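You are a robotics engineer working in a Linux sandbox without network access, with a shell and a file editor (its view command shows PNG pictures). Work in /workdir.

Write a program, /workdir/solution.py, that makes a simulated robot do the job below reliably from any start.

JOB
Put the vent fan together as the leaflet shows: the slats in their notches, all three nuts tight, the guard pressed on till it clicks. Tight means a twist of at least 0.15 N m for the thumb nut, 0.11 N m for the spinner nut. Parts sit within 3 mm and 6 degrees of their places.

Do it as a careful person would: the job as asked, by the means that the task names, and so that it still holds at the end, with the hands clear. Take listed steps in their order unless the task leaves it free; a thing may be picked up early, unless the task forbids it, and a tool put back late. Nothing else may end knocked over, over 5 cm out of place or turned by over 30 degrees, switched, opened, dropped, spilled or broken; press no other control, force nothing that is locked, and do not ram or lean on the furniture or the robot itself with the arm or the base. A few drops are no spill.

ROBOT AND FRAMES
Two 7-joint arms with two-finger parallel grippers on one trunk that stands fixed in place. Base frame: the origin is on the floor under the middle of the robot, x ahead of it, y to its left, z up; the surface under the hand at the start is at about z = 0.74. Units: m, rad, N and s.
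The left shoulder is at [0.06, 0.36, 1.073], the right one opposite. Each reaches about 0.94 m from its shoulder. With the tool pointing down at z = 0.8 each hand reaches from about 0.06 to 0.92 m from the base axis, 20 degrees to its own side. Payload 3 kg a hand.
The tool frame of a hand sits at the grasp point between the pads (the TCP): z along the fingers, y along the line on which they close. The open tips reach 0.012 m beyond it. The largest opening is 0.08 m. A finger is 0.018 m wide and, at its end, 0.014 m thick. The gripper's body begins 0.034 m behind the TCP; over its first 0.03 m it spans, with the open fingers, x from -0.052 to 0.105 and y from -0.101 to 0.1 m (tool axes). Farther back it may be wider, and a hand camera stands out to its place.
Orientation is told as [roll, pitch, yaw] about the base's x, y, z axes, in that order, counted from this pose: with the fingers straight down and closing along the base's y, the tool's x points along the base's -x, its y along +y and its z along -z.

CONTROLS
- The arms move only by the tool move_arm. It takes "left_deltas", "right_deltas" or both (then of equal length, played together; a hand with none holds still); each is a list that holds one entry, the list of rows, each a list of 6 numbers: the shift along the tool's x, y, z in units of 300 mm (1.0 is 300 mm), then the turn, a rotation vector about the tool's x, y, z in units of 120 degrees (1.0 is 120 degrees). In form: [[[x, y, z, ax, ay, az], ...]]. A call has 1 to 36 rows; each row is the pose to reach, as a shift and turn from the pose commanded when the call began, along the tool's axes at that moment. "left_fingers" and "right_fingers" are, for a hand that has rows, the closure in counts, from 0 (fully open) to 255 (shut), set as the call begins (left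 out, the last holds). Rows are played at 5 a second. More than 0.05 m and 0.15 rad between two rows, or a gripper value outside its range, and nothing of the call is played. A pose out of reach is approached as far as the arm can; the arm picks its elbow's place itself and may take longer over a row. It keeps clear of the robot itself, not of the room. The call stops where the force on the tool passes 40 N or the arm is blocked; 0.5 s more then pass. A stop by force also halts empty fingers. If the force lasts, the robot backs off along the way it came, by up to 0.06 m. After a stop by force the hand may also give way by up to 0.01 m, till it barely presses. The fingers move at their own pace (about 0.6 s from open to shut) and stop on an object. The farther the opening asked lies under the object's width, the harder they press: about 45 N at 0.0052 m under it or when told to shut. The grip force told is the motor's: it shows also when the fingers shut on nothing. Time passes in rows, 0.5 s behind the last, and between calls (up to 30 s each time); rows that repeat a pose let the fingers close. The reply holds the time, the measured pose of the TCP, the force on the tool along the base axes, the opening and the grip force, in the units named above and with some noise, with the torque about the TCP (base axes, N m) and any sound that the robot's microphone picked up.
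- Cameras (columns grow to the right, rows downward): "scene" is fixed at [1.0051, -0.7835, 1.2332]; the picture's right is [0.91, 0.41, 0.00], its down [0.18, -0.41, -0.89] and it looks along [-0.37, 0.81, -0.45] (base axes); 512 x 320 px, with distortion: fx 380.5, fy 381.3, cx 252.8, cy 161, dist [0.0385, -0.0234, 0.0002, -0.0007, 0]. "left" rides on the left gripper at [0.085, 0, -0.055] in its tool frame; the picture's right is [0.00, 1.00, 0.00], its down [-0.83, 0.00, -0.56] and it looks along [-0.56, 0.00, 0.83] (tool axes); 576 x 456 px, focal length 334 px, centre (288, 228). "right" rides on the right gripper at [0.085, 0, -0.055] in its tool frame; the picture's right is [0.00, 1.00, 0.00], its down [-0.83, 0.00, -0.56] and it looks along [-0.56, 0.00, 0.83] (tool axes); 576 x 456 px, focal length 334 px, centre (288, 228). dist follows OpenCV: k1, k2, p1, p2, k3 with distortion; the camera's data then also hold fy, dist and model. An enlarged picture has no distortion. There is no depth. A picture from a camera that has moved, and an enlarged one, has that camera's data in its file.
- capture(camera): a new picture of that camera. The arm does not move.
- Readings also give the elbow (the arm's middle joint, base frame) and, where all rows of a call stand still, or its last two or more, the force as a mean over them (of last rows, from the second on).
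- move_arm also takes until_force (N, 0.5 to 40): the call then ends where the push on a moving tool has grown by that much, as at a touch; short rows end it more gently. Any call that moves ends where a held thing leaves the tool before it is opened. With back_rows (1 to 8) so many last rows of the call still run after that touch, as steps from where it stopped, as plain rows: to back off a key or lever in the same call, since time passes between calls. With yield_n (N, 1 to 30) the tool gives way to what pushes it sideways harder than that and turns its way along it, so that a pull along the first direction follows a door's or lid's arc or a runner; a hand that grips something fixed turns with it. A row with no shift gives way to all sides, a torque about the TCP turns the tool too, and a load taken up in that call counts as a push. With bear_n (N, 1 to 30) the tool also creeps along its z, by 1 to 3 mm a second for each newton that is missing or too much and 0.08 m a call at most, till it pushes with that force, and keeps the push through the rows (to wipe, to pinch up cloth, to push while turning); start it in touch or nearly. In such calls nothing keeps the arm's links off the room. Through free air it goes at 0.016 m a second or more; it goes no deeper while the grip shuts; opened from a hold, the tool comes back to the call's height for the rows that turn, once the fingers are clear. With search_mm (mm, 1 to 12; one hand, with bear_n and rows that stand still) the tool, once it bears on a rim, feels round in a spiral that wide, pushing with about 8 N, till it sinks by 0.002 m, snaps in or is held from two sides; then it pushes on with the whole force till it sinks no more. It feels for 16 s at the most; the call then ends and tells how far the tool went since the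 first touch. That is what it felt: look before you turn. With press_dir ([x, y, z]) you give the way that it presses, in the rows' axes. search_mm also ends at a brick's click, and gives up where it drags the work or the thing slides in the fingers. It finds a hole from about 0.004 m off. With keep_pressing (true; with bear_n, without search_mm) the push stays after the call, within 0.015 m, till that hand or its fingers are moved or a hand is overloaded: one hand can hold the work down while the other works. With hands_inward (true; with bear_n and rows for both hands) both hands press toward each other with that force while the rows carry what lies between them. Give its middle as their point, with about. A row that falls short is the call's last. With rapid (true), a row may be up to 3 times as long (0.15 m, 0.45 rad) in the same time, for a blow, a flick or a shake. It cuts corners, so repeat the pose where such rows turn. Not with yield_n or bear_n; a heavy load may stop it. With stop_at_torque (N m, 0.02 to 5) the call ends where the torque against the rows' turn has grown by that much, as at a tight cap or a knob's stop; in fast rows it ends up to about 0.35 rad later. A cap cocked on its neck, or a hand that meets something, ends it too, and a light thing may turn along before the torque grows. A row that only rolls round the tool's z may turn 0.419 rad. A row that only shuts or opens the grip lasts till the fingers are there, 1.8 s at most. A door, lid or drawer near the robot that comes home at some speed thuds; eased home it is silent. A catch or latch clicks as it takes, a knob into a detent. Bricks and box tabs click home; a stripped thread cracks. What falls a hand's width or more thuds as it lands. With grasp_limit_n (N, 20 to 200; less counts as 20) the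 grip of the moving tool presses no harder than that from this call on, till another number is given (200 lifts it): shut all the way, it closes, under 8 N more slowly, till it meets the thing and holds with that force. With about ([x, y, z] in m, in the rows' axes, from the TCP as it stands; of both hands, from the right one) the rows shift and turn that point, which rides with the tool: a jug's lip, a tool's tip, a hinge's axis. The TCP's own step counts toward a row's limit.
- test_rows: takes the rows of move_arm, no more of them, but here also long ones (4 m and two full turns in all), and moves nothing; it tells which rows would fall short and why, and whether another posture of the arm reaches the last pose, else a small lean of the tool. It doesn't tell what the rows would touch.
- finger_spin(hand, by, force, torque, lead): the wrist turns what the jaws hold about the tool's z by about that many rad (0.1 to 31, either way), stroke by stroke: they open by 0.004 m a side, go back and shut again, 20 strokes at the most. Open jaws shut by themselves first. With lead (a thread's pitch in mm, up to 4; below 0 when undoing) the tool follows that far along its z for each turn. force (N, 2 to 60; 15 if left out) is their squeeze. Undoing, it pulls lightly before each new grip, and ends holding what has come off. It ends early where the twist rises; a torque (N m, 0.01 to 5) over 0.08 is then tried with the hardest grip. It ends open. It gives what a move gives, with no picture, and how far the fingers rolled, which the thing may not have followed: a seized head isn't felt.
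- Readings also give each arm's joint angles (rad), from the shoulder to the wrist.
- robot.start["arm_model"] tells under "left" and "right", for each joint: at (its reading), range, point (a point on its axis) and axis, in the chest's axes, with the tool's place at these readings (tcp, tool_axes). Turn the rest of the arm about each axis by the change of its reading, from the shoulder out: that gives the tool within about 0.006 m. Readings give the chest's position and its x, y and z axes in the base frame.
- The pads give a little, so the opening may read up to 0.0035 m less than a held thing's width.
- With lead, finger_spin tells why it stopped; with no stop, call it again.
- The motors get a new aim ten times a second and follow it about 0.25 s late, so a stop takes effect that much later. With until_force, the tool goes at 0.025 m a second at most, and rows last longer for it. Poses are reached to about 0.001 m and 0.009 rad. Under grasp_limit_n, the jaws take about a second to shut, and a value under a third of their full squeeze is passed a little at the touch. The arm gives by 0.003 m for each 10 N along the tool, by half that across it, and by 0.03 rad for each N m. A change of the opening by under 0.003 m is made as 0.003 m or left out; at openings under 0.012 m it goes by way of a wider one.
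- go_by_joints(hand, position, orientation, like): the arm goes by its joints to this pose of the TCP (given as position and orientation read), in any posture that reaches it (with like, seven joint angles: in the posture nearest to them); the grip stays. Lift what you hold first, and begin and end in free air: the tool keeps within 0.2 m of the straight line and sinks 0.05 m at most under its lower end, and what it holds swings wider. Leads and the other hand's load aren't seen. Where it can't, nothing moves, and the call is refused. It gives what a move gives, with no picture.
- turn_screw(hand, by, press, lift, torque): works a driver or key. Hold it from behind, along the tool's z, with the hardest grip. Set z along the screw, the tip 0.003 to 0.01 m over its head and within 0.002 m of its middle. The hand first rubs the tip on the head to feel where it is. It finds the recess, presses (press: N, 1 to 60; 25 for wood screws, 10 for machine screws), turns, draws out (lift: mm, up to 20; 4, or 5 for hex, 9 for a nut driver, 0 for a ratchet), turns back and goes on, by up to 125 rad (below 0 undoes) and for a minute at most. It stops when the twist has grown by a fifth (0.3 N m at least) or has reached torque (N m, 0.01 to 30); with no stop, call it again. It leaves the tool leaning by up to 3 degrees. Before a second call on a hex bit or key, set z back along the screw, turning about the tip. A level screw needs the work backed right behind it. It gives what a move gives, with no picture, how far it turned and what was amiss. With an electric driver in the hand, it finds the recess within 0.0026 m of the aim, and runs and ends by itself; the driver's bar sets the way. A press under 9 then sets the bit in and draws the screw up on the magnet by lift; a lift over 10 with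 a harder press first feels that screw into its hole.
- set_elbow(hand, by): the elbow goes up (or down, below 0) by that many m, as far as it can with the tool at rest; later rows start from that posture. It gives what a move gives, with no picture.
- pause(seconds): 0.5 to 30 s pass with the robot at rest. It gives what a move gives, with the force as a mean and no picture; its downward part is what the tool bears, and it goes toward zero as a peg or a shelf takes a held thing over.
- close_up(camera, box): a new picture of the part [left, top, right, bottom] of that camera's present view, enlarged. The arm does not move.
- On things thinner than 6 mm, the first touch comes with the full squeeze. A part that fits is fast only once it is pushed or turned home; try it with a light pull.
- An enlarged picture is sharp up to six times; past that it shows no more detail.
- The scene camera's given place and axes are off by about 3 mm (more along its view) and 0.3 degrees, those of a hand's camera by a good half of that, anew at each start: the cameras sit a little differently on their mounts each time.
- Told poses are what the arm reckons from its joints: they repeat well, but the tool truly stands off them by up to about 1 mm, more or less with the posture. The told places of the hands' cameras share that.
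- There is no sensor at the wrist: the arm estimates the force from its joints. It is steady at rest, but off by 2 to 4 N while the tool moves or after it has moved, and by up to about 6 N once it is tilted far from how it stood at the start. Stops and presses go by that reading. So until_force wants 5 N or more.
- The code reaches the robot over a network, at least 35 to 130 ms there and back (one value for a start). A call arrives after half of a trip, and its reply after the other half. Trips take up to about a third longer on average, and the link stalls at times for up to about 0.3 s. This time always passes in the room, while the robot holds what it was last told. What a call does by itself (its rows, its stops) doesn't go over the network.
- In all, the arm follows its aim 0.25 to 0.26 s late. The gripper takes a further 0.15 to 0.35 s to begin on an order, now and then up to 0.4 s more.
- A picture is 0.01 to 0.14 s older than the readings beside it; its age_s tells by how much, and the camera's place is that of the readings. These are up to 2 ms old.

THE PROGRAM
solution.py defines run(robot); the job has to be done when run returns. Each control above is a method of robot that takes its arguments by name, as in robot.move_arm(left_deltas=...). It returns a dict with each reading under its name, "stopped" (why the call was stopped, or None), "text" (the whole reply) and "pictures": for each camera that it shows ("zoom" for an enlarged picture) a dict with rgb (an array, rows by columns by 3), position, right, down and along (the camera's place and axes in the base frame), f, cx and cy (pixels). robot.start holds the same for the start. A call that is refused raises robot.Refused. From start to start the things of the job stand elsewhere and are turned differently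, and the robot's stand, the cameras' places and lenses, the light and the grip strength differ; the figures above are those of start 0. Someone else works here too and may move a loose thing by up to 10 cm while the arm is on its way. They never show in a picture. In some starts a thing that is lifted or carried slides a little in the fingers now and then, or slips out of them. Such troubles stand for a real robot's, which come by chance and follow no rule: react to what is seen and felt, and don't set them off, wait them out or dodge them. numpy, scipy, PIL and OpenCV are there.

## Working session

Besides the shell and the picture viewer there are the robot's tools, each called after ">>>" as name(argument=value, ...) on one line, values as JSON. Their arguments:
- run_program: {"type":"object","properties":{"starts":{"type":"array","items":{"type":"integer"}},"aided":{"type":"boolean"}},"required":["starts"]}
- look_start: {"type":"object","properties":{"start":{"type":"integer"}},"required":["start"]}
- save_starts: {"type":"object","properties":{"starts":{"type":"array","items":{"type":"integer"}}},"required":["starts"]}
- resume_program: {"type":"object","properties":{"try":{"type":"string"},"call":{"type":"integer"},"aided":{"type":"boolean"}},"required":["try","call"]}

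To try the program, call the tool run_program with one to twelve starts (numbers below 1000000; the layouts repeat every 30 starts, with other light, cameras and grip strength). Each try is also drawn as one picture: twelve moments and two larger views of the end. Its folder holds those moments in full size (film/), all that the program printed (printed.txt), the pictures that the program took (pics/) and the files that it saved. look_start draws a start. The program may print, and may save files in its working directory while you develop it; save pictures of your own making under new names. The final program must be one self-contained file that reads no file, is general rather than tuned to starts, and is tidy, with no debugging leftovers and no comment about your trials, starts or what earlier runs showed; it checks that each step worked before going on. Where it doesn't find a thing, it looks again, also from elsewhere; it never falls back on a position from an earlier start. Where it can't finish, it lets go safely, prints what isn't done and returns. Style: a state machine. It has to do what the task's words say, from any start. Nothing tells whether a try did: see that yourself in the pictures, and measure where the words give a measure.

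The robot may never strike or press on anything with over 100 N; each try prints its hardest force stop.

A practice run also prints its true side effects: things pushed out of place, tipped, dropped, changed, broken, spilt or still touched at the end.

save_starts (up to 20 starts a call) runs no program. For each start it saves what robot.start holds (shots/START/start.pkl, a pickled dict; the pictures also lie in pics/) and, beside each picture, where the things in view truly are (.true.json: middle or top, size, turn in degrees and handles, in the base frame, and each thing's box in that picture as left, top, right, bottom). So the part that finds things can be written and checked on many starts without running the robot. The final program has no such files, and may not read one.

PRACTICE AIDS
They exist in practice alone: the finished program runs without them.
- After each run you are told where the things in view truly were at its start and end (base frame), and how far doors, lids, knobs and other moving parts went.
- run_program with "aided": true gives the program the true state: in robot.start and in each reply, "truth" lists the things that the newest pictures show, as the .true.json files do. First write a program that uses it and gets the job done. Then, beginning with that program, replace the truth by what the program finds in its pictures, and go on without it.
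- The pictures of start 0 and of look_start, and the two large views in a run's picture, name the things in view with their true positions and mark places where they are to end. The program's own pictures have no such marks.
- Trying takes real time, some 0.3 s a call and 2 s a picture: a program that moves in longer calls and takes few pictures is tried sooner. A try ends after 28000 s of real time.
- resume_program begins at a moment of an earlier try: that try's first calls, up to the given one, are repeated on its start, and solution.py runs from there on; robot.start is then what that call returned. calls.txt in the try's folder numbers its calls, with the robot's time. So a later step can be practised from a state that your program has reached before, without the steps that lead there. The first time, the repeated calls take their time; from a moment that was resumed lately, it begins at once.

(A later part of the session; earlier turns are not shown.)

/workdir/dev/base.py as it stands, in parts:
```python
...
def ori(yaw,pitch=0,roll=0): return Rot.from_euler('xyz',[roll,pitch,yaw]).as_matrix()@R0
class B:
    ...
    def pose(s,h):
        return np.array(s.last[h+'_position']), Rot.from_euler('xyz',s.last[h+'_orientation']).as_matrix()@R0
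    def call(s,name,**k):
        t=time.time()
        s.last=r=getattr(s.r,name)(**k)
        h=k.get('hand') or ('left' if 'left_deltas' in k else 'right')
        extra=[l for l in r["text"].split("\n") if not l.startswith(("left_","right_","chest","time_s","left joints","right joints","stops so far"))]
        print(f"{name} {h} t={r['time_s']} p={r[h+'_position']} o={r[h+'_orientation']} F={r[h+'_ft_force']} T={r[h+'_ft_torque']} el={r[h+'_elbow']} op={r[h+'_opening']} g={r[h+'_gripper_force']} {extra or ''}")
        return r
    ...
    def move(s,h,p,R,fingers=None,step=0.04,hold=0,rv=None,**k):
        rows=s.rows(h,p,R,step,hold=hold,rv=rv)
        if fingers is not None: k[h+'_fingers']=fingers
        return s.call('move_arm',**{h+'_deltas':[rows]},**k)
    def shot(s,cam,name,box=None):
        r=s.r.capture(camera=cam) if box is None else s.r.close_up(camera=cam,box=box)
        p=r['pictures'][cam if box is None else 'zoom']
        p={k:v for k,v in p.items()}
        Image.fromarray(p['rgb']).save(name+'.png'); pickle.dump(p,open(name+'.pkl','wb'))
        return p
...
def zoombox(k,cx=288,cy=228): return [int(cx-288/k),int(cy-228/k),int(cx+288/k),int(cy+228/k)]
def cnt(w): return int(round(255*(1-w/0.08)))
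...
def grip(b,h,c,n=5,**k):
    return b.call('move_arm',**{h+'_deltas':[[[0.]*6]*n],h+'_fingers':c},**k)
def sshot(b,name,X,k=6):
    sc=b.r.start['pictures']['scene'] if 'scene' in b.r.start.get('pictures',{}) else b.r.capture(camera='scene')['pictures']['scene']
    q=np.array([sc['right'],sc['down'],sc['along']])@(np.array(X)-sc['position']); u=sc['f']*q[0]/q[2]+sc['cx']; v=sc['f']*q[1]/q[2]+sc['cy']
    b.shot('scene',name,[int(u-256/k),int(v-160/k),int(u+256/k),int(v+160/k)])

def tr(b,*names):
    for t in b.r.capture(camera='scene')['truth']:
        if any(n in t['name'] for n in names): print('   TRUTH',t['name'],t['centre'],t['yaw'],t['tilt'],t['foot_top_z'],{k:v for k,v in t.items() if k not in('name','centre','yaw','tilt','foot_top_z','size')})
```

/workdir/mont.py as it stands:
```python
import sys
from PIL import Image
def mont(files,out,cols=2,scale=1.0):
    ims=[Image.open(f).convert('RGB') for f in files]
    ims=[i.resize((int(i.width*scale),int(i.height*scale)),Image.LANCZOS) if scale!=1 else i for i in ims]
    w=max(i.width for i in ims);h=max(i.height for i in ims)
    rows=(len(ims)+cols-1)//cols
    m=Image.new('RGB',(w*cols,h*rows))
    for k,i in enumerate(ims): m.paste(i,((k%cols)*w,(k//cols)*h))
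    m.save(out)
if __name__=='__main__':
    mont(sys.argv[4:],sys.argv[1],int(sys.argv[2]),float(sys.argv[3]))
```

>>> resume_program(try="012_start0", call=195, aided=true)

```text
start 0: the program ran to its end; ended at 449 s after 27 calls; force stops 0; side effects: vf spinner is still touched; picture: runs/013_start0/film.png
truly, at the start (base frame, m): louvre frame middle [0.644, -0.014, 0.755], turned 90.0 degrees; louvre slat middle [0.711, 0.174, 0.749], turned -178.0 degrees; louvre slat middle [0.71, 0.229, 0.749], turned -178.0 degrees; louvre slat middle [0.708, 0.284, 0.749], turned -178.0 degrees; louvre slat middle [0.707, 0.339, 0.749], turned -178.0 degrees; motor housing middle [0.592, -0.295, 0.78], turned 90.0 degrees; fan wheel middle [0.559, 0.321, 0.755], turned 92.0 degrees; thumb nut middle [0.725, -0.37, 0.752], turned 90.0 degrees; thumb nut middle [0.725, -0.3, 0.752], turned 90.0 degrees; spinner nut middle [0.725, -0.225, 0.753], turned 90.0 degrees; finger guard middle [0.563, 0.193, 0.765], turned 92.0 degrees; fan leaflet middle [0.372, -0.037, 0.873], turned 89.0 degrees; fan housing tray middle [0.64, -0.295, 0.747], turned 90.0 degrees; slat tray middle [0.641, 0.255, 0.747], turned 92.0 degrees
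truly, at the end (base frame, m): louvre frame middle [0.646, -0.012, 0.755], turned 85.0 degrees; louvre slat middle [0.687, 0.167, 0.749], turned -177.0 degrees; louvre slat middle [0.658, -0.013, 0.751], turned 85.0 degrees; louvre slat middle [0.631, -0.011, 0.751], turned 85.0 degrees; motor housing middle [0.645, -0.012, 0.792], turned 85.0 degrees; fan wheel middle [0.645, -0.012, 0.807], turned 84.0 degrees; thumb nut middle [0.725, -0.37, 0.752], turned 90.0 degrees; thumb nut middle [0.705, -0.084, 0.768], turned 166.0 degrees; spinner nut middle [0.645, -0.012, 0.828], turned 0.0 degrees; finger guard middle [0.563, 0.193, 0.765], turned 92.0 degrees; fan leaflet middle [0.372, -0.037, 0.873], turned 89.0 degrees; slat tray middle [0.641, 0.255, 0.747], turned 92.0 degrees; fan housing tray middle [0.64, -0.295, 0.747], turned 90.0 degrees
0316 g=0.1 
move_arm right t=423.4 p=[0.6459, -0.0122, 0.8377] o=[-0.002, -0.002, -0.044] F=[1.1, 1.9, -1.0] T=[-0.35, 0.22, 0.07] el=[0.291, -0.227, 1.2621] op=0.0216 g=45.1 
   TRUTH louvre frame [0.646, -0.013, 0.755] 88.0 0 [0.74, 0.77] {}
   TRUTH fan wheel [0.646, -0.013, 0.807] 86.0 0 [0.796, 0.818] {}
   TRUTH spinner nut [0.645, -0.012, 0.83] 79.0 0 [0.821, 0.839] {}
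move_arm right t=426.5 p=[0.6472, -0.012, 0.8375] o=[-0.004, 0.002, -2.827] F=[-0.2, 2.0, 0.3] T=[-0.35, -0.02, 0.02] el=[0.3392, -0.3139, 1.2357] op=0.0308 g=0.0 
move_arm right t=429.5 p=[0.6464, -0.0118, 0.8368] o=[-0.003, 0.0, -0.042] F=[0.5, 1.4, 1.5] T=[-0.1, 0.0, -0.15] el=[0.2907, -0.2268, 1.2611] op=0.0219 g=44.9 
   TRUTH louvre frame [0.647, -0.012, 0.755] 87.0 0 [0.74, 0.77] {}
   TRUTH fan wheel [0.647, -0.012, 0.807] 86.0 0 [0.796, 0.818] {}
   TRUTH spinner nut [0.647, -0.012, 0.829] -121.0 0 [0.82, 0.838] {}
move_arm right t=432.7 p=[0.6462, -0.0126, 0.8367] o=[-0.002, 0.005, -2.836] F=[0.8, 1.4, 1.3] T=[-0.07, 0.08, -0.07] el=[0.339, -0.314, 1.2358] op=0.0311 g=0.0 
move_arm right t=435.7 p=[0.646, -0.012, 0.8366] o=[0.005, -0.003, -0.044] F=[-1.6, -0.3, 0.3] T=[-0.18, -0.15, -0.14] el=[0.2909, -0.2279, 1.2619] op=0.0216 g=44.6 
   TRUTH louvre frame [0.646, -0.012, 0.755] 87.0 0 [0.74, 0.77] {}
   TRUTH fan wheel [0.646, -0.012, 0.807] 85.0 0 [0.796, 0.818] {}
   TRUTH spinner nut [0.646, -0.012, 0.829] 40.0 0 [0.82, 0.838] {}
move_arm right t=438.5 p=[0.6468, -0.0116, 0.8363] o=[0.0, 0.003, -2.826] F=[0.8, 2.5, -0.2] T=[-0.32, 0.03, -0.05] el=[0.3401, -0.3129, 1.235] op=0.0316 g=0.1 
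move_arm right t=441.6 p=[0.6462, -0.0114, 0.8355] o=[0.004, -0.004, -0.042] F=[-0.4, 1.0, 0.8] T=[-0.17, -0.18, -0.06] el=[0.292, -0.2271, 1.261] op=0.0219 g=45.0 
   TRUTH louvre frame [0.648, -0.012, 0.755] 86.0 0 [0.74, 0.77] {}
   TRUTH fan wheel [0.647, -0.012, 0.807] 85.0 0 [0.796, 0.818] {}
   TRUTH spinner nut [0.647, -0.012, 0.828] -160.0 0 [0.819, 0.837] {}
move_arm right t=444.6 p=[0.6468, -0.0117, 0.836] o=[0.002, 0.007, -2.827] F=[1.9, 1.8, -1.4] T=[-0.22, 0.24, -0.21] el=[0.3391, -0.3129, 1.235] op=0.0308 g=0.0 
move_arm right t=449.2 p=[0.646, -0.0115, 0.8353] o=[0.002, -0.003, -0.044] F=[0.2, -0.6, 0.3] T=[-0.14, 0.06, -0.05] el=[0.292, -0.2269, 1.261] op=0.0219 g=44.7 
   TRUTH louvre frame [0.646, -0.012, 0.755] 85.0 0 [0.74, 0.77] {}
   TRUTH fan wheel [0.645, -0.012, 0.807] 84.0 0 [0.796, 0.818] {}
   TRUTH spinner nut [0.645, -0.012, 0.828] 0.0 0 [0.819, 0.837] {}
```

```bash
cd /workdir; tail -3 runs/013_start0/calls.txt; cd dev; cat > e9.py <<'EOF'
def roll(a,n=1,pre=0,post=0,dz=0):
    r=[[0,0,dz*(i/n)/0.3,0,0,a*(i/n)/(2*np.pi/3)] for i in range(1,n+1)]
    return [[[0.]*6]*pre+r+[r[-1]]*post]
def run(robot):
    b=B(robot)
    h='right'
    for k in range(3):
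        b.call('move_arm',right_deltas=roll(-np.radians(200),9,1),right_fingers=cnt(0.031))
        grip(b,h,255,1)
        for j in range(5):
            b.call('move_arm',right_deltas=roll(np.radians(40),2,0,2,dz=0.0001))
            tr(b,'frame','wheel','spinner')
EOF
cat base.py e9.py > ../solution.py
```

```text
220 444.6 s move_arm
221 449.2 s move_arm
222 449.3 s capture
```

>>> resume_program(try="013_start0", call=222, aided=true)

```text
start 0: the program ran to its end; ended at 483 s after 36 calls; force stops 0; side effects: vf spinner is still touched; picture: runs/014_start0/film.png
truly, at the start (base frame, m): louvre frame middle [0.644, -0.014, 0.755], turned 90.0 degrees; louvre slat middle [0.711, 0.174, 0.749], turned -178.0 degrees; louvre slat middle [0.71, 0.229, 0.749], turned -178.0 degrees; louvre slat middle [0.708, 0.284, 0.749], turned -178.0 degrees; louvre slat middle [0.707, 0.339, 0.749], turned -178.0 degrees; motor housing middle [0.592, -0.295, 0.78], turned 90.0 degrees; fan wheel middle [0.559, 0.321, 0.755], turned 92.0 degrees; thumb nut middle [0.725, -0.37, 0.752], turned 90.0 degrees; thumb nut middle [0.725, -0.3, 0.752], turned 90.0 degrees; spinner nut middle [0.725, -0.225, 0.753], turned 90.0 degrees; finger guard middle [0.563, 0.193, 0.765], turned 92.0 degrees; fan leaflet middle [0.372, -0.037, 0.873], turned 89.0 degrees; fan housing tray middle [0.64, -0.295, 0.747], turned 90.0 degrees; slat tray middle [0.641, 0.255, 0.747], turned 92.0 degrees
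truly, at the end (base frame, m): louvre frame middle [0.648, -0.013, 0.755], turned 33.0 degrees; louvre slat middle [0.687, 0.167, 0.749], turned -177.0 degrees; louvre slat middle [0.639, 0.0, 0.751], turned 33.0 degrees; louvre slat middle [0.625, 0.024, 0.751], turned 33.0 degrees; motor housing middle [0.648, -0.012, 0.792], turned 32.0 degrees; fan wheel middle [0.648, -0.012, 0.807], turned 31.0 degrees; thumb nut middle [0.725, -0.37, 0.752], turned 90.0 degrees; thumb nut middle [0.628, -0.104, 0.768], turned 114.0 degrees; spinner nut middle [0.648, -0.012, 0.827], turned 122.0 degrees; finger guard middle [0.563, 0.193, 0.765], turned 92.0 degrees; fan leaflet middle [0.372, -0.037, 0.873], turned 89.0 degrees; slat tray middle [0.641, 0.255, 0.747], turned 92.0 degrees; fan housing tray middle [0.64, -0.295, 0.747], turned 90.0 degrees
21, 0.8347] o=[0.005, -0.002, -0.047] F=[-1.7, -0.1, 3.0] T=[-0.2, -0.05, 0.06] el=[0.2919, -0.2271, 1.2611] op=0.0219 g=45.1 
   TRUTH louvre frame [0.644, -0.011, 0.755] -129.0 0 [0.74, 0.77] {}
   TRUTH fan wheel [0.644, -0.012, 0.807] -130.0 0 [0.796, 0.818] {}
   TRUTH spinner nut [0.644, -0.012, 0.827] -39.0 0 [0.818, 0.836] {}
move_arm right t=474.7 p=[0.6465, -0.0122, 0.8342] o=[-0.005, 0.004, -2.829] F=[-1.1, 2.1, 0.4] T=[-0.25, -0.11, -0.11] el=[0.3402, -0.3139, 1.2341] op=0.0308 g=0.1 
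move_arm right t=475.9 p=[0.646, -0.0123, 0.8339] o=[-0.005, 0.004, -2.834] F=[-0.8, 1.6, 1.1] T=[-0.2, -0.02, -0.01] el=[0.3402, -0.3139, 1.2341] op=0.0219 g=45.1 
move_arm right t=477.2 p=[0.6457, -0.0121, 0.8338] o=[-0.005, 0.002, 2.752] F=[2.3, -0.8, 0.6] T=[0.02, 0.22, -0.08] el=[0.331, -0.297, 1.2441] op=0.0219 g=45.6 
   TRUTH louvre frame [0.644, -0.011, 0.755] -169.0 0 [0.74, 0.77] {}
   TRUTH fan wheel [0.644, -0.011, 0.807] -170.0 0 [0.796, 0.818] {}
   TRUTH spinner nut [0.644, -0.012, 0.827] -79.0 0 [0.818, 0.836] {}
move_arm right t=478.7 p=[0.6459, -0.0115, 0.8338] o=[-0.005, 0.0, 2.054] F=[1.4, 2.0, 1.0] T=[-0.16, 0.05, -0.13] el=[0.321, -0.279, 1.2511] op=0.0219 g=44.6 
   TRUTH louvre frame [0.646, -0.009, 0.755] 151.0 0 [0.74, 0.77] {}
   TRUTH fan wheel [0.645, -0.01, 0.807] 150.0 0 [0.796, 0.818] {}
   TRUTH spinner nut [0.645, -0.01, 0.827] -119.0 0 [0.818, 0.836] {}
move_arm right t=480.1 p=[0.6464, -0.0115, 0.8338] o=[-0.007, 0.0, 1.358] F=[0.1, 1.2, 0.6] T=[0.02, 0.07, -0.18] el=[0.312, -0.261, 1.2558] op=0.0219 g=45.4 
   TRUTH louvre frame [0.648, -0.01, 0.755] 112.0 0 [0.74, 0.77] {}
   TRUTH fan wheel [0.647, -0.01, 0.807] 110.0 0 [0.796, 0.818] {}
   TRUTH spinner nut [0.647, -0.01, 0.827] -159.0 0 [0.818, 0.836] {}
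move_arm right t=481.6 p=[0.646, -0.0125, 0.8338] o=[-0.003, -0.004, 0.656] F=[-0.2, 0.7, 0.2] T=[-0.21, 0.12, 0.03] el=[0.302, -0.2441, 1.259] op=0.0219 g=45.0 
   TRUTH louvre frame [0.648, -0.012, 0.755] 72.0 0 [0.74, 0.77] {}
   TRUTH fan wheel [0.648, -0.011, 0.807] 71.0 0 [0.796, 0.818] {}
   TRUTH spinner nut [0.648, -0.012, 0.827] 162.0 0 [0.818, 0.836] {}
move_arm right t=483.1 p=[0.6454, -0.0113, 0.8339] o=[0.0, -0.004, -0.04] F=[0.3, 1.0, -1.3] T=[-0.11, 0.19, -0.07] el=[0.2919, -0.226, 1.26] op=0.0219 g=45.4 
   TRUTH louvre frame [0.648, -0.013, 0.755] 33.0 0 [0.74, 0.77] {}
   TRUTH fan wheel [0.648, -0.012, 0.807] 31.0 0 [0.796, 0.818] {}
   TRUTH spinner nut [0.648, -0.012, 0.827] 122.0 0 [0.818, 0.836] {}
```

```bash
cd /workdir; grep -v wheel runs/014_start0/printed.txt | cut -c1-200 | head -40; cat runs/014_start0/calls.txt | tail -38 | tr '\n' ';'
```

```text
move_arm right t=452.1 p=[0.646, -0.0118, 0.8343] o=[0.0, 0.005, -2.824] F=[0.9, 1.9, 0.1] T=[-0.2, 0.1, -0.1] el=[0.3399, -0.3129, 1.2351] op=0.0311 g=0.1 
move_arm right t=453.2 p=[0.6462, -0.012, 0.8345] o=[0.0, 0.005, -2.838] F=[1.7, 3.1, -0.1] T=[-0.23, 0.16, -0.06] el=[0.3399, -0.3129, 1.2351] op=0.0216 g=45.1 
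move_arm right t=454.6 p=[0.646, -0.0121, 0.8344] o=[0.002, 0.006, 2.749] F=[0.6, 0.3, -0.2] T=[-0.17, 0.05, -0.12] el=[0.331, -0.296, 1.244] op=0.0216 g=44.7 
   TRUTH louvre frame [0.646, -0.012, 0.755] 85.0 0 [0.74, 0.77] {}
   TRUTH spinner nut [0.645, -0.012, 0.828] -40.0 0 [0.819, 0.837] {}
move_arm right t=456.1 p=[0.6459, -0.0119, 0.8343] o=[0.0, 0.002, 2.056] F=[-0.9, 1.2, -0.4] T=[-0.28, 0.2, -0.19] el=[0.3219, -0.279, 1.2511] op=0.0216 g=44.9 
   TRUTH louvre frame [0.646, -0.011, 0.755] 85.0 0 [0.74, 0.77] {}
   TRUTH spinner nut [0.645, -0.011, 0.827] -80.0 0 [0.818, 0.837] {}
move_arm right t=457.5 p=[0.6456, -0.0119, 0.8342] o=[0.002, -0.002, 1.351] F=[2.4, 2.3, -0.1] T=[-0.24, 0.44, 0.0] el=[0.3119, -0.262, 1.2562] op=0.0216 g=45.3 
   TRUTH louvre frame [0.647, -0.011, 0.755] 85.0 0 [0.74, 0.77] {}
   TRUTH spinner nut [0.646, -0.011, 0.827] -120.0 0 [0.818, 0.836] {}
move_arm right t=459.0 p=[0.6467, -0.0124, 0.8341] o=[0.003, -0.004, 0.656] F=[2.5, 2.8, -0.3] T=[-0.4, 0.31, -0.1] el=[0.3029, -0.2449, 1.2591] op=0.0216 g=45.6 
   TRUTH louvre frame [0.648, -0.012, 0.755] 84.0 0 [0.74, 0.77] {}
   TRUTH spinner nut [0.648, -0.012, 0.827] -159.0 0 [0.818, 0.836] {}
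move_arm right t=460.4 p=[0.646, -0.0112, 0.8342] o=[0.005, -0.004, -0.042] F=[2.4, -0.4, -0.9] T=[-0.11, 0.16, -0.11] el=[0.292, -0.2272, 1.2603] op=0.0216 g=45.1 
   TRUTH louvre frame [0.648, -0.012, 0.755] 66.0 0 [0.74, 0.77] {}
   TRUTH spinner nut [0.647, -0.012, 0.827] 161.0 0 [0.818, 0.836] {}
move_arm right t=463.5 p=[0.6456, -0.0115, 0.8348] o=[0.002, 0.005, -2.829] F=[0.8, 2.0, 1.0] T=[-0.24, 0.03, -0.07] el=[0.3399, -0.3129, 1.2351] op=0.0316 g=0.0 
move_arm right t=464.6 p=[0.6457, -0.0119, 0.8347] o=[0.002, 0.005, -2.833] F=[0.6, 2.1, 0.9] T=[-0.23, 0.09, -0.04] el=[0.3399, -0.3129, 1.2351] op=0.0219 g=45.0 
move_arm right t=466.0 p=[0.6457, -0.0119, 0.8347] o=[0.0, 0.0, 2.749] F=[0.6, 1.0, 0.2] T=[-0.06, 0.06, -0.09] el=[0.3309, -0.2958, 1.2441] op=0.0219 g=44.8 
   TRUTH louvre frame [0.648, -0.014, 0.755] 31.0 0 [0.74, 0.77] {}
   TRUTH spinner nut [0.647, -0.013, 0.827] 121.0 0 [0.818, 0.836] {}
move_arm right t=467.5 p=[0.6463, -0.012, 0.8346] o=[0.002, 0.0, 2.053] F=[-1.4, -0.3, 1.3] T=[-0.19, 0.01, -0.14] el=[0.322, -0.2791, 1.251] op=0.0219 g=45.4 
   TRUTH louvre frame [0.647, -0.014, 0.755] -9.0 0 [0.74, 0.77] {}
   TRUTH spinner nut [0.647, -0.014, 0.827] 81.0 0 [0.818, 0.836] {}
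move_arm right t=468.9 p=[0.6461, -0.012, 0.8346] o=[0.004, -0.004, 1.356] F=[0.2, 1.8, 0.9] T=[-0.23, -0.11, 0.02] el=[0.3119, -0.2621, 1.2562] op=0.0219 g=44.7 
   TRUTH louvre frame [0.645, -0.014, 0.755] -49.0 0 [0.74, 0.77] {}
   TRUTH spinner nut [0.646, -0.014, 0.827] 41.0 0 [0.818, 0.836] {}
move_arm right t=470.4 p=[0.6465, -0.012, 0.8346] o=[0.005, -0.002, 0.66] F=[0.1, 1.4, 2.9] T=[-0.27, 0.18, 0.0] el=[0.303, -0.245, 1.2588] op=0.0219 g=44.7 
   TRUTH louvre frame [0.644, -0.013, 0.755] -88.0 0 [0.74, 0.77] {}
   TRUTH spinner nut [0.645, -0.013, 0.827] 1.0 0 [0.818, 0.836] {}
move_arm right t=471.8 p=[0.6458, -0.0121, 0.8347] o=[0.005, -0.002, -0.047] F=[-1.7, -0.1, 3.0] T=[-0.2, -0.05, 0.06] el=[0.2919, -0.2271, 1.2611] op=0.0219 g=45.1 
   TRUTH louvre frame [0.644, -0.011, 0.755] -129.0 0 [0.74, 0.77] {}
   TRUTH spinner nut [0.644, -0.012, 0.827] -39.0 0 [0.818, 0.836] {}
move_arm right t=474.7 p=[0.6465, -0.0122, 0.8342] o=[-0.005, 0.004, -2.829] F=[-1.1, 2.1, 0.4] T=[-0.25, -0.11, -0.11] el=[0.3402, -0.3139, 1.2341] op=0.0308 g=0.1 
move_arm right t=475.9 p=[0.646, -0.0123, 0.8339] o=[-0.005, 0.004, -2.834] F=[-0.8, 1.6, 1.1] T=[-0.2, -0.02, -0.01] el=[0.3402, -0.3139, 1.2341] op=0.0219 g=45.1 
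move_arm right t=477.2 p=[0.6457, -0.0121, 0.8338] o=[-0.005, 0.002, 2.752] F=[2.3, -0.8, 0.6] T=[0.02, 0.22, -0.08] el=[0.331, -0.297, 1.2441] op=0.0219 g=45.6 
   TRUTH louvre frame [0.644, -0.011, 0.755] -169.0 0 [0.74, 0.77] {}
   TRUTH spinner nut [0.644, -0.012, 0.827] -79.0 0 [0.818, 0.836] {}
move_arm right t=478.7 p=[0.6459, -0.0115, 0.8338] o=[-0.005, 0.0, 2.054] F=[1.4, 2.0, 1.0] T=[-0.16, 0.05, -0.13] el=[0.321, -0.279, 1.2511] op=0.0219 g=44.6 
221 449.2 s move_arm;222 449.3 s capture;223 452.1 s move_arm;224 453.2 s move_arm;225 454.6 s move_arm;226 454.7 s capture;227 456.1 s move_arm;228 456.1 s capture;229 457.5 s move_arm;230 457.6 s capture;231 459.0 s move_arm;232 459.0 s capture;233 460.4 s move_arm;234 460.5 s capture;235 463.5 s move_arm;236 464.6 s move_arm;237 466.0 s move_arm;238 466.1 s capture;239 467.5 s move_arm;240 467.5 s capture;241 468.9 s move_arm;242 469.0 s capture;243 470.4 s move_arm;244 470.4 s capture;245 471.8 s move_arm;246 471.9 s capture;247 474.7 s move_arm;248 475.9 s move_arm;249 477.2 s move_arm;250 477.3 s capture;251 478.7 s move_arm;252 478.8 s capture;253 480.1 s move_arm;254 480.2 s capture;255 481.6 s move_arm;256 481.7 s capture;257 483.1 s move_arm;258 483.1 s capture;
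```

```bash
cd /workdir; grep -h finger_spin runs/00[789]_start0/printed.txt runs/01[01]_start0/printed.txt | cut -c1-520 | head -12; cd dev; cat > e10.py <<'EOF'
def roll(a,n=1,pre=0,post=0,dz=0):
    r=[[0,0,dz*(i/n)/0.3,0,0,a*(i/n)/(2*np.pi/3)] for i in range(1,n+1)]
    return [[[0.]*6]*pre+r+[r[-1]]*post]
def run(robot):
    b=B(robot)
    h='right'
    b.call('move_arm',right_deltas=roll(-np.radians(160),8,1),right_fingers=cnt(0.031))
    grip(b,h,255,1)
    b.call('move_arm',right_deltas=roll(0,3),bear_n=10,keep_pressing=True)
    for j in range(5):
        b.call('move_arm',right_deltas=roll(np.radians(30),10,0,0),bear_n=10,keep_pressing=True,stop_at_torque=0.17)
        tr(b,'frame','spinner')
        b.call('pause',seconds=1)
    b.call('move_arm',right_deltas=roll(0,1),right_fingers=cnt(0.031))
    tr(b,'frame','spinner','wheel')
    p,R=b.pose(h); b.move(h,p+[0,0,0.06],R)
    b.shot(h,'sp_done');b.shot(h,'sp_donez',zoombox(3,288,250))
    b.move('right',[0.5,-0.45,0.98],ori(1.57))
    h='left'
    G=[0.563,0.193]; F=[0.647,-0.012]
    b.move(h,[*G,0.88],ori(0),fingers=cnt(0.045))
    b.shot(h,'g_a')
    b.move(h,[*G,0.81],ori(0),hold=1)
    b.shot(h,'g_b')
    b.move(h,[*G,0.775],ori(0),step=0.002,until_force=6)
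    p,R=b.pose(h); b.move(h,[*G,max(p[2]+0.002,0.785)],ori(0))
    grip(b,h,255,1)
    b.move(h,[*G,0.90],ori(0))
    b.shot(h,'g_held')
    b.move(h,[*F,0.90],ori(0))
    b.shot(h,'g_over')
    b.move(h,[*F,0.872],ori(0),hold=1)
    b.shot(h,'g_over2')
    tr(b,'frame','guard','housing')
EOF
cat base.py e10.py > ../solution.py
```

```text
finger_spin right t=129.1 p=[0.7102, -0.0804, 0.7893] o=[0.0, -0.004, 1.356] F=[2.1, 2.1, 0.8] T=[-0.18, 0.33, -0.01] el=[0.3398, -0.2691, 1.2139] op=0.0346 g=0.1 ['fingers rolled: 0.995', 'strokes: 1']
finger_spin right t=136.2 p=[0.7101, -0.08, 0.7894] o=[0.002, -0.002, 0.354] F=[1.8, 1.7, -0.6] T=[-0.25, 0.19, -0.04] el=[0.3309, -0.2463, 1.216] op=0.0348 g=0.0 ['fingers rolled: 0.995', 'strokes: 1']
finger_spin right t=160.9 p=[0.7112, -0.0806, 0.7901] o=[-0.009, -0.002, 1.107] F=[0.5, 1.1, 0.3] T=[-0.09, 0.14, -0.06] el=[0.3401, -0.269, 1.2139] op=0.0348 g=0.2 ['fingers rolled: 2.409', 'strokes: 4', 'stopped: the twist at the wrist rose to the torque asked for']
finger_spin right t=173.9 p=[0.7108, -0.0816, 0.7907] o=[-0.026, 0.005, 0.742] F=[0.5, 2.4, 0.8] T=[-0.28, 0.16, -0.07] el=[0.335, -0.257, 1.216] op=0.0348 g=0.0 ['fingers rolled: 0.157', 'strokes: 2', 'stopped: the twist at the wrist rose to the torque asked for']
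finger_spin right t=225.0 p=[0.7079, -0.0826, 0.7903] o=[-0.017, -0.014, -1.327] F=[1.6, 1.8, -0.2] T=[-0.24, 0.19, 0.05] el=[0.3129, -0.2071, 1.2119] op=0.0348 g=0.0 ['fingers rolled: 7.086', 'strokes: 8', 'stopped: the twist at the wrist rose to the torque asked for']
```

>>> resume_program(try="014_start0", call=232, aided=true)

```text
start 0: the program ran to its end; ended at 499 s after 38 calls; force stops 0; side effects: vf guard is still touched; picture: runs/015_start0/film.png
truly, at the start (base frame, m): louvre frame middle [0.644, -0.014, 0.755], turned 90.0 degrees; louvre slat middle [0.711, 0.174, 0.749], turned -178.0 degrees; louvre slat middle [0.71, 0.229, 0.749], turned -178.0 degrees; louvre slat middle [0.708, 0.284, 0.749], turned -178.0 degrees; louvre slat middle [0.707, 0.339, 0.749], turned -178.0 degrees; motor housing middle [0.592, -0.295, 0.78], turned 90.0 degrees; fan wheel middle [0.559, 0.321, 0.755], turned 92.0 degrees; thumb nut middle [0.725, -0.37, 0.752], turned 90.0 degrees; thumb nut middle [0.725, -0.3, 0.752], turned 90.0 degrees; spinner nut middle [0.725, -0.225, 0.753], turned 90.0 degrees; finger guard middle [0.563, 0.193, 0.765], turned 92.0 degrees; fan leaflet middle [0.372, -0.037, 0.873], turned 89.0 degrees; fan housing tray middle [0.64, -0.295, 0.747], turned 90.0 degrees; slat tray middle [0.641, 0.255, 0.747], turned 92.0 degrees
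truly, at the end (base frame, m): louvre frame middle [0.649, -0.01, 0.755], turned 89.0 degrees; louvre slat middle [0.687, 0.167, 0.749], turned -177.0 degrees; louvre slat middle [0.662, -0.011, 0.751], turned 89.0 degrees; louvre slat middle [0.634, -0.01, 0.751], turned 89.0 degrees; louvre slat middle [0.606, -0.009, 0.751], turned 89.0 degrees; motor housing middle [0.648, -0.01, 0.792], turned 89.0 degrees; fan wheel middle [0.648, -0.01, 0.807], turned 88.0 degrees; thumb nut middle [0.725, -0.37, 0.752], turned 90.0 degrees; thumb nut middle [0.714, -0.078, 0.768], turned 171.0 degrees; spinner nut middle [0.648, -0.01, 0.827], turned 179.0 degrees; finger guard middle [0.648, -0.012, 0.85], turned 92.0 degrees; fan leaflet middle [0.372, -0.037, 0.873], turned 89.0 degrees; slat tray middle [0.641, 0.255, 0.747], turned 92.0 degrees; fan housing tray middle [0.64, -0.295, 0.747], turned 90.0 degrees
017, 3.018] F=[1.3, -0.5, 0.1] T=[0.0, 0.17, -0.03] el=[0.3342, -0.3009, 1.2408] op=0.0219 g=45.5 
move_arm right t=480.0 p=[0.6471, -0.0099, 0.8347] o=[-0.007, 0.017, 3.018] F=[2.4, 0.0, 0.0] T=[0.02, 0.18, 0.03] el=[0.3342, -0.3009, 1.2408] op=0.0308 g=0.1 
   TRUTH louvre frame [0.649, -0.01, 0.755] 89.0 0 [0.74, 0.77] {}
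   TRUTH fan wheel [0.648, -0.01, 0.807] 88.0 0 [0.796, 0.818] {}
   TRUTH spinner nut [0.648, -0.01, 0.827] 179.0 0 [0.818, 0.836] {}
move_arm right t=481.1 p=[0.6474, -0.0099, 0.8942] o=[-0.007, 0.017, 3.018] F=[0.5, 2.1, -0.4] T=[-0.19, 0.25, 0.0] el=[0.316, -0.3081, 1.2691] op=0.0308 g=0.0 
move_arm right t=484.8 p=[0.5002, -0.4502, 0.9798] o=[-0.002, 0.0, 1.571] F=[1.5, 3.2, -0.6] T=[-0.31, 0.28, -0.15] el=[0.094, -0.3459, 1.3979] op=0.0308 g=0.1 
move_arm left t=486.7 p=[0.5624, 0.1916, 0.8797] o=[0.005, 0.005, 0.0] F=[0.4, 0.1, -0.7] T=[-0.17, 0.2, -0.03] el=[0.2149, 0.3221, 1.3576] op=0.0448 g=0.1 
move_arm left t=488.2 p=[0.5633, 0.1941, 0.8107] o=[-0.004, -0.008, 0.0] F=[-2.3, 0.6, -1.6] T=[-0.16, -0.31, 0.02] el=[0.2581, 0.314, 1.3287] op=0.0448 g=0.1 
move_arm left t=492.1 p=[0.5638, 0.1932, 0.7855] o=[0.0, 0.004, 0.002] F=[-1.2, 1.0, 2.0] T=[-0.33, -0.22, -0.05] el=[0.2742, 0.3099, 1.315] op=0.0448 g=0.0 ["stopped in row 15 (left hand): the force on the tool changed by as much as was asked; the commanded pose now lies on the row's line, as far along as the tool got"]
move_arm left t=492.9 p=[0.5623, 0.1929, 0.7875] o=[0.0, 0.004, 0.002] F=[0.1, 1.7, -1.8] T=[-0.33, 0.06, 0.0] el=[0.2722, 0.31, 1.316] op=0.0448 g=0.0 
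move_arm left t=494.6 p=[0.5622, 0.1935, 0.7874] o=[-0.002, -0.007, 0.002] F=[-0.7, 0.5, -1.2] T=[-0.1, -0.19, -0.04] el=[0.2718, 0.3101, 1.3172] op=0.0305 g=45.0 
move_arm left t=495.7 p=[0.5636, 0.193, 0.9] o=[0.002, 0.003, -0.007] F=[-1.6, 1.5, -0.6] T=[-0.21, -0.3, -0.09] el=[0.202, 0.3238, 1.3651] op=0.0305 g=44.9 
move_arm left t=497.8 p=[0.6476, -0.0114, 0.9] o=[-0.002, 0.002, 0.002] F=[-1.8, -0.9, -0.9] T=[-0.02, -0.13, -0.09] el=[0.2879, 0.245, 1.277] op=0.0305 g=45.2 
move_arm left t=499.0 p=[0.6471, -0.0124, 0.8726] o=[-0.002, 0.002, 0.002] F=[-0.3, 0.1, -1.5] T=[-0.04, -0.07, 0.09] el=[0.2949, 0.241, 1.266] op=0.0305 g=45.0 
   TRUTH louvre frame [0.649, -0.01, 0.755] 89.0 0 [0.74, 0.77] {}
   TRUTH motor housing [0.648, -0.01, 0.792] 89.0 0 [0.756, 0.828] {}
   TRUTH finger guard [0.648, -0.012, 0.85] 92.0 0 [0.829, 0.872] {}
   TRUTH fan housing tray [0.64, -0.295, 0.747] 90.0 0 [0.74, 0.754] {}
```

```bash
cd /workdir; head -26 runs/015_start0/printed.txt | cut -c1-420; cd runs/015_start0; python ../../mont.py ../../pics/m.png 3 0.8 sp_done.png sp_donez.png g_a.png g_b.png g_held.png g_over2.png; tail -3 calls.txt
```

```text
move_arm right t=461.8 p=[0.6463, -0.0115, 0.8345] o=[0.002, 0.005, -2.828] F=[-1.0, 1.3, 0.2] T=[-0.11, -0.02, -0.03] el=[0.3399, -0.3129, 1.2351] op=0.0316 g=0.1 
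move_arm right t=463.0 p=[0.6464, -0.0116, 0.8346] o=[0.002, 0.005, -2.831] F=[-1.0, 1.1, -0.4] T=[-0.07, -0.17, -0.02] el=[0.3399, -0.3129, 1.2351] op=0.0219 g=45.1 
move_arm right t=464.2 p=[0.6464, -0.0115, 0.8346] o=[-0.002, 0.007, -2.833] F=[-5.2, -2.0, 11.2] T=[-0.01, -0.05, -0.07] el=[0.3399, -0.3129, 1.2351] op=0.0219 g=44.7 
move_arm right t=465.6 p=[0.6461, -0.0113, 0.8346] o=[-0.005, 0.007, -2.995] F=[-0.8, 0.6, 2.4] T=[-0.05, -0.03, -0.09] el=[0.338, -0.3089, 1.2371] op=0.0219 g=44.8 ['stopped in row 5 (right hand): the torque grew by the amount asked; the commanded pose is now the measured one']
   TRUTH louvre frame [0.648, -0.011, 0.755] 85.0 0 [0.74, 0.77] {}
   TRUTH spinner nut [0.647, -0.011, 0.827] -168.0 0 [0.818, 0.836] {}
pause right t=467.3 p=[0.6461, -0.0113, 0.8346] o=[-0.005, 0.007, -2.995] F=[-1.5, 1.1, 1.6] T=[-0.06, 0.0, -0.09] el=[0.338, -0.3089, 1.2371] op=0.0219 g=44.9 
move_arm right t=468.5 p=[0.6467, -0.0118, 0.8346] o=[-0.009, 0.009, -3.084] F=[2.3, 0.0, -0.3] T=[-0.08, 0.2, -0.08] el=[0.336, -0.308, 1.239] op=0.0219 g=44.7 ['stopped in row 4 (right hand): the torque grew by the amount asked; the commanded pose is now the measured one']
   TRUTH louvre frame [0.649, -0.012, 0.755] 86.0 0 [0.74, 0.77] {}
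   TRUTH spinner nut [0.648, -0.012, 0.827] -173.0 0 [0.818, 0.836] {}
pause right t=470.1 p=[0.6464, -0.0115, 0.8346] o=[-0.009, 0.009, -3.082] F=[2.8, -0.8, -0.8] T=[-0.09, 0.18, -0.05] el=[0.336, -0.308, 1.239] op=0.0219 g=45.2 
move_arm right t=471.4 p=[0.6462, -0.0096, 0.8347] o=[-0.009, 0.012, 3.103] F=[-0.7, 2.4, -0.4] T=[-0.31, -0.11, -0.11] el=[0.3349, -0.304, 1.24] op=0.0219 g=45.1 ['stopped in row 3 (right hand): the torque grew by the amount asked; the commanded pose is now the measured one']
   TRUTH louvre frame [0.648, -0.01, 0.755] 87.0 0 [0.74, 0.77] {}
   TRUTH spinner nut [0.647, -0.009, 0.827] -178.0 0 [0.818, 0.836] {}
pause right t=473.1 p=[0.6467, -0.01, 0.8347] o=[-0.009, 0.012, 3.103] F=[-0.7, 3.8, -1.4] T=[-0.29, -0.1, -0.07] el=[0.3349, -0.304, 1.24] op=0.0219 g=45.1 
move_arm right t=474.0 p=[0.6472, -0.0105, 0.8347] o=[-0.009, 0.014, 3.088] F=[1.5, -0.4, 0.2] T=[0.08, 0.12, -0.08] el=[0.3349, -0.304, 1.24] op=0.0219 g=45.0 ['stopped in row 2 (right hand): the torque grew by the amount asked; the commanded pose is now the measured one']
   TRUTH louvre frame [0.649, -0.011, 0.755] 88.0 0 [0.74, 0.77] {}
   TRUTH spinner nut [0.648, -0.011, 0.827] -179.0 0 [0.818, 0.836] {}
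pause right t=475.6 p=[0.6469, -0.01, 0.8347] o=[-0.009, 0.014, 3.089] F=[2.0, -1.4, -0.1] T=[0.08, 0.12, -0.07] el=[0.3349, -0.304, 1.24] op=0.0219 g=45.0 
move_arm right t=476.8 p=[0.6471, -0.0099, 0.8348] o=[-0.007, 0.017, 3.018] F=[1.6, -0.4, 0.6] T=[0.01, 0.15, -0.02] el=[0.3342, -0.3009, 1.2408] op=0.0219 g=44.8 ['stopped in row 3 (right hand): the torque grew by the amount asked; the commanded pose is now the measured one']
   TRUTH louvre frame [0.649, -0.01, 0.755] 89.0 0 [0.74, 0.77] {}
   TRUTH spinner nut [0.648, -0.01, 0.827] 179.0 0 [0.818, 0.836] {}
pause right t=478.6 p=[0.6471, -0.0099, 0.8348] o=[-0.007, 0.017, 3.018] F=[1.3, -0.5, 0.1] T=[0.0, 0.17, -0.03] el=[0.3342, -0.3009, 1.2408] op=0.0219 g=45.5 
move_arm right t=480.0 p=[0.6471, -0.0099, 0.8347] o=[-0.007, 0.017, 3.018] F=[2.4, 0.0, 0.0] T=[0.02, 0.18, 0.03] el=[0.3342, -0.3009, 1.2408] op=0.0308 g=0.1 
   TRUTH louvre frame [0.649, -0.01, 0.755] 89.0 0 [0.74, 0.77] {}
   TRUTH fan wheel [0.648, -0.01, 0.807] 88.0 0 [0.796, 0.818] {}
268 499.0 s move_arm
269 499.1 s capture
270 499.4 s capture
```

View /workdir/pics/m.png

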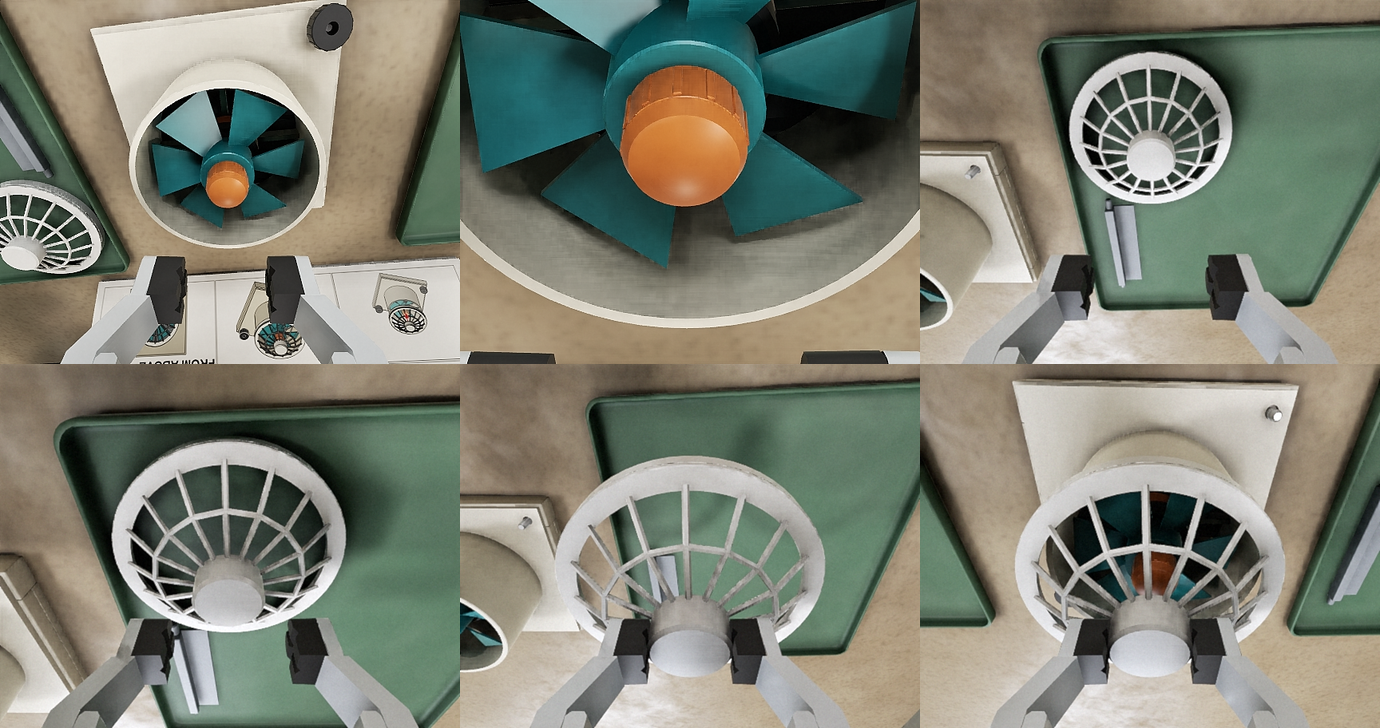

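```bash
cd /workdir/dev; cat > e11.py <<'EOF'
def run(robot):
    b=B(robot)
    h='left'
    p,R=b.pose(h)
    F=[0.6471,-0.0124]
    b.move(h,[*F,0.84],ori(0),step=0.002,until_force=6)
    tr(b,'frame','guard','housing')
    print({k:v for k,v in b.last.items() if k not in('pictures','truth','text')})
    b.call('move_arm',left_deltas=[[[0.]*6]*8],bear_n=10)
    tr(b,'frame','guard','housing')
    b.shot(h,'g_on')
    b.call('move_arm',left_deltas=[[[0.]*6]*8],bear_n=20)
    tr(b,'frame','guard','housing')
    b.call('move_arm',left_deltas=[[[0.]*6]*8],bear_n=30)
    print(b.last['text'])
    tr(b,'frame','guard','housing')
    b.shot(h,'g_on2')
    p,R=b.pose(h)
    b.move(h,p+[0,0,0.004],R,step=0.001,hold=3)
    tr(b,'frame','guard','housing')
    grip(b,h,cnt(0.045),1)
    p,R=b.pose(h)
    b.move(h,p+[0,0,0.06],R)
    tr(b,'frame','guard','housing')
    b.shot(h,'g_done')
    sshot(b,'g_sc',[*F,0.8],3)
EOF
cat base.py e11.py > ../solution.py
```

```text
(no output)
```

>>> resume_program(try="015_start0", call=270, aided=true)

```text
start 0: the program ran to its end; ended at 515 s after 17 calls; force stops 0; side effects: none; picture: runs/016_start0/film.png
truly, at the start (base frame, m): louvre frame middle [0.644, -0.014, 0.755], turned 90.0 degrees; louvre slat middle [0.711, 0.174, 0.749], turned -178.0 degrees; louvre slat middle [0.71, 0.229, 0.749], turned -178.0 degrees; louvre slat middle [0.708, 0.284, 0.749], turned -178.0 degrees; louvre slat middle [0.707, 0.339, 0.749], turned -178.0 degrees; motor housing middle [0.592, -0.295, 0.78], turned 90.0 degrees; fan wheel middle [0.559, 0.321, 0.755], turned 92.0 degrees; thumb nut middle [0.725, -0.37, 0.752], turned 90.0 degrees; thumb nut middle [0.725, -0.3, 0.752], turned 90.0 degrees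; spinner nut middle [0.725, -0.225, 0.753], turned 90.0 degrees; finger guard middle [0.563, 0.193, 0.765], turned 92.0 degrees; fan leaflet middle [0.372, -0.037, 0.873], turned 89.0 degrees; fan housing tray middle [0.64, -0.295, 0.747], turned 90.0 degrees; slat tray middle [0.641, 0.255, 0.747], turned 92.0 degrees
truly, at the end (base frame, m): louvre frame middle [0.651, -0.013, 0.755], turned 88.0 degrees; louvre slat middle [0.687, 0.167, 0.749], turned -177.0 degrees; louvre slat middle [0.665, -0.013, 0.751], turned 88.0 degrees; louvre slat middle [0.637, -0.012, 0.751], turned 88.0 degrees; motor housing middle [0.65, -0.013, 0.792], turned 88.0 degrees; fan wheel middle [0.65, -0.013, 0.807], turned 88.0 degrees; thumb nut middle [0.725, -0.37, 0.752], turned 90.0 degrees; thumb nut middle [0.715, -0.081, 0.768], turned 170.0 degrees; spinner nut middle [0.65, -0.013, 0.827], turned 178.0 degrees; finger guard middle [0.65, -0.013, 0.835], turned 91.0 degrees; fan leaflet middle [0.372, -0.037, 0.873], turned 89.0 degrees; slat tray middle [0.641, 0.255, 0.747], turned 92.0 degrees; fan housing tray middle [0.64, -0.295, 0.747], turned 90.0 degrees
 {}
   TRUTH finger guard [0.65, -0.013, 0.835] 91.0 0 [0.814, 0.856] {}
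   TRUTH fan housing tray [0.64, -0.295, 0.747] 90.0 0 [0.74, 0.754] {}
move_arm left t=508.5 p=[0.6489, -0.0127, 0.8569] o=[-0.004, -0.01, 0.002] F=[-8.1, 8.5, 29.0] T=[-0.06, -0.21, 0.07] el=[0.3, 0.2379, 1.258] op=0.0305 g=44.3 
time_s: 508.5
left_position: [0.6489, -0.0127, 0.8569]
left_orientation: [-0.004, -0.01, 0.002]
left_ft_force: [-8.1, 8.5, 29.0]
left_mean force: [-8.04, 8.5, 28.77]
left_ft_torque: [-0.06, -0.21, 0.07]
left_opening: 0.0305
left_gripper_force: 44.3
left_joint angles: [0.417, 0.716, 0.176, 1.6, -0.161, 0.831, 0.66]
left_elbow: [0.3, 0.2379, 1.258]
right_position: [0.4998, -0.4498, 0.9804]
right_orientation: [-0.002, 0.0, 1.573]
right_ft_force: [1.6, 1.4, -1.1]
right_mean force: [1.57, 1.38, -1.16]
right_ft_torque: [-0.17, 0.14, -0.14]
right_opening: 0.0308
right_gripper_force: 0.0
right_joint angles: [-0.572, -0.175, 0.372, 2.513, 0.089, 0.792, -1.84]
right_elbow: [0.094, -0.346, 1.3982]
left joints allow a turn about the tool's z of: [4.712, -1.92]
chest position: [-0.001, 0.0003, 1.073]
chest axes: [[1.0, 0.0, 0.0008], [0.0, 1.0, -0.0002], [-0.0008, 0.0002, 1.0]]
   TRUTH louvre frame [0.651, -0.013, 0.755] 88.0 0 [0.74, 0.77] {}
   TRUTH motor housing [0.65, -0.013, 0.792] 88.0 0 [0.756, 0.828] {}
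   TRUTH finger guard [0.65, -0.013, 0.835] 91.0 0 [0.814, 0.856] {}
   TRUTH fan housing tray [0.64, -0.295, 0.747] 90.0 0 [0.74, 0.754] {}
move_arm left t=511.0 p=[0.649, -0.0127, 0.8569] o=[-0.004, -0.01, 0.002] F=[-5.3, 6.4, 21.5] T=[-0.11, -0.3, 0.07] el=[0.3, 0.2379, 1.258] op=0.0305 g=44.6 
   TRUTH louvre frame [0.651, -0.013, 0.755] 88.0 0 [0.74, 0.77] {}
   TRUTH motor housing [0.65, -0.013, 0.792] 88.0 0 [0.756, 0.828] {}
   TRUTH finger guard [0.65, -0.013, 0.835] 91.0 0 [0.814, 0.856] {}
   TRUTH fan housing tray [0.64, -0.295, 0.747] 90.0 0 [0.74, 0.754] {}
move_arm left t=513.1 p=[0.6489, -0.0126, 0.8569] o=[-0.004, -0.01, 0.002] F=[-1.8, 0.4, 0.2] T=[-0.09, -0.21, 0.13] el=[0.2992, 0.2379, 1.2591] op=0.0446 g=0.1 
move_arm left t=514.1 p=[0.6471, -0.0134, 0.9035] o=[0.002, 0.002, 0.002] F=[-1.1, -0.6, -0.1] T=[0.09, -0.24, 0.03] el=[0.2873, 0.2439, 1.278] op=0.0446 g=0.1 
   TRUTH louvre frame [0.651, -0.013, 0.755] 88.0 0 [0.74, 0.77] {}
   TRUTH motor housing [0.65, -0.013, 0.792] 88.0 0 [0.756, 0.828] {}
   TRUTH finger guard [0.65, -0.013, 0.835] 91.0 0 [0.814, 0.856] {}
   TRUTH fan housing tray [0.64, -0.295, 0.747] 90.0 0 [0.74, 0.754] {}
```

```bash
cd /workdir; head -18 runs/016_start0/printed.txt | cut -c1-900; cd runs/016_start0; python ../../mont.py ../../pics/m.png 2 1 g_on.png g_on2.png g_done.png g_sc.png
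```

```text
move_arm left t=501.4 p=[0.6469, -0.013, 0.865] o=[0.001, 0.0, 0.002] F=[-1.8, -1.4, -0.4] T=[0.2, -0.16, -0.05] el=[0.297, 0.2398, 1.2619] op=0.0305 g=44.8 ["stopped in row 7 (left hand): the force on the tool changed by as much as was asked; the commanded pose now lies on the row's line, as far along as the tool got"]
   TRUTH louvre frame [0.649, -0.01, 0.755] 89.0 0 [0.74, 0.77] {}
   TRUTH motor housing [0.648, -0.01, 0.792] 89.0 0 [0.756, 0.828] {}
   TRUTH finger guard [0.648, -0.013, 0.843] 92.0 0 [0.822, 0.864] {}
   TRUTH fan housing tray [0.64, -0.295, 0.747] 90.0 0 [0.74, 0.754] {}
{'stopped': "stopped in row 7 (left hand): the force on the tool changed by as much as was asked; the commanded pose now lies on the row's line, as far along as the tool got", 'time_s': 501.4, 'left_position': [0.6469, -0.013, 0.865], 'left_orientation': [0.001, 0.0, 0.002], 'left_ft_force': [-1.8, -1.4, -0.4], 'left_ft_torque': [0.2, -0.16, -0.05], 'left_opening': 0.0305, 'left_gripper_force': 44.8, 'left_joint angles': [0.414, 0.7, 0.182, 1.6, -0.155, 0.857, 0.656], 'left_elbow': [0.297, 0.2398, 1.2619], 'right_position': [0.5003, -0.4498, 0.9796], 'right_orientation': [0.0, 0.0, 1.573], 'right_ft_force': [1.6, 1.0, -0.8], 'right_ft_torque': [-0.07, 0.25, -0.09], 'right_opening': 0.0308, 'right_gripper_force': 0.0, 'right_joint angles': [-0.572, -0.173, 0.372, 2.513, 0.089, 0.792, -1.84], 'right_elbow': [0.094, -0.346, 1.3982], "left joints allow a turn about the tool's z of": [4.712, 
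move_arm left t=503.7 p=[0.6471, -0.0134, 0.8646] o=[0.012, -0.002, 0.002] F=[-0.5, -1.1, 10.1] T=[0.44, 0.14, 0.03] el=[0.2971, 0.238, 1.2611] op=0.0305 g=44.4 
   TRUTH louvre frame [0.649, -0.01, 0.755] 89.0 0 [0.74, 0.77] {}
   TRUTH motor housing [0.648, -0.01, 0.792] 89.0 0 [0.756, 0.828] {}
   TRUTH finger guard [0.648, -0.013, 0.842] 92.0 1 [0.82, 0.864] {}
   TRUTH fan housing tray [0.64, -0.295, 0.747] 90.0 0 [0.74, 0.754] {}
move_arm left t=506.2 p=[0.6488, -0.0126, 0.857] o=[-0.005, -0.007, 0.002] F=[-3.6, 5.8, 18.0] T=[-0.2, -0.21, 0.07] el=[0.2999, 0.239, 1.258] op=0.0305 g=45.1 ['heard: snap']
   TRUTH louvre frame [0.651, -0.013, 0.755] 88.0 0 [0.74, 0.77] {}
   TRUTH motor housing [0.65, -0.013, 0.792] 88.0 0 [0.756, 0.828] {}
   TRUTH finger guard [0.65, -0.013, 0.835] 91.0 0 [0.814, 0.856] {}
   TRUTH fan housing tray [0.64, -0.295, 0.747] 90.0 0 [0.74, 0.754] {}
move_arm left t=508.5 p=[0.6489, -0.0127, 0.8569] o=[-0.004, -0.01, 0.002] F=[-8.1, 8.5, 29.0] T=[-0.06, -0.21, 0.07] el=[0.3, 0.2379, 1.258] op=0.0305 g=44.3 
time_s: 508.5
```

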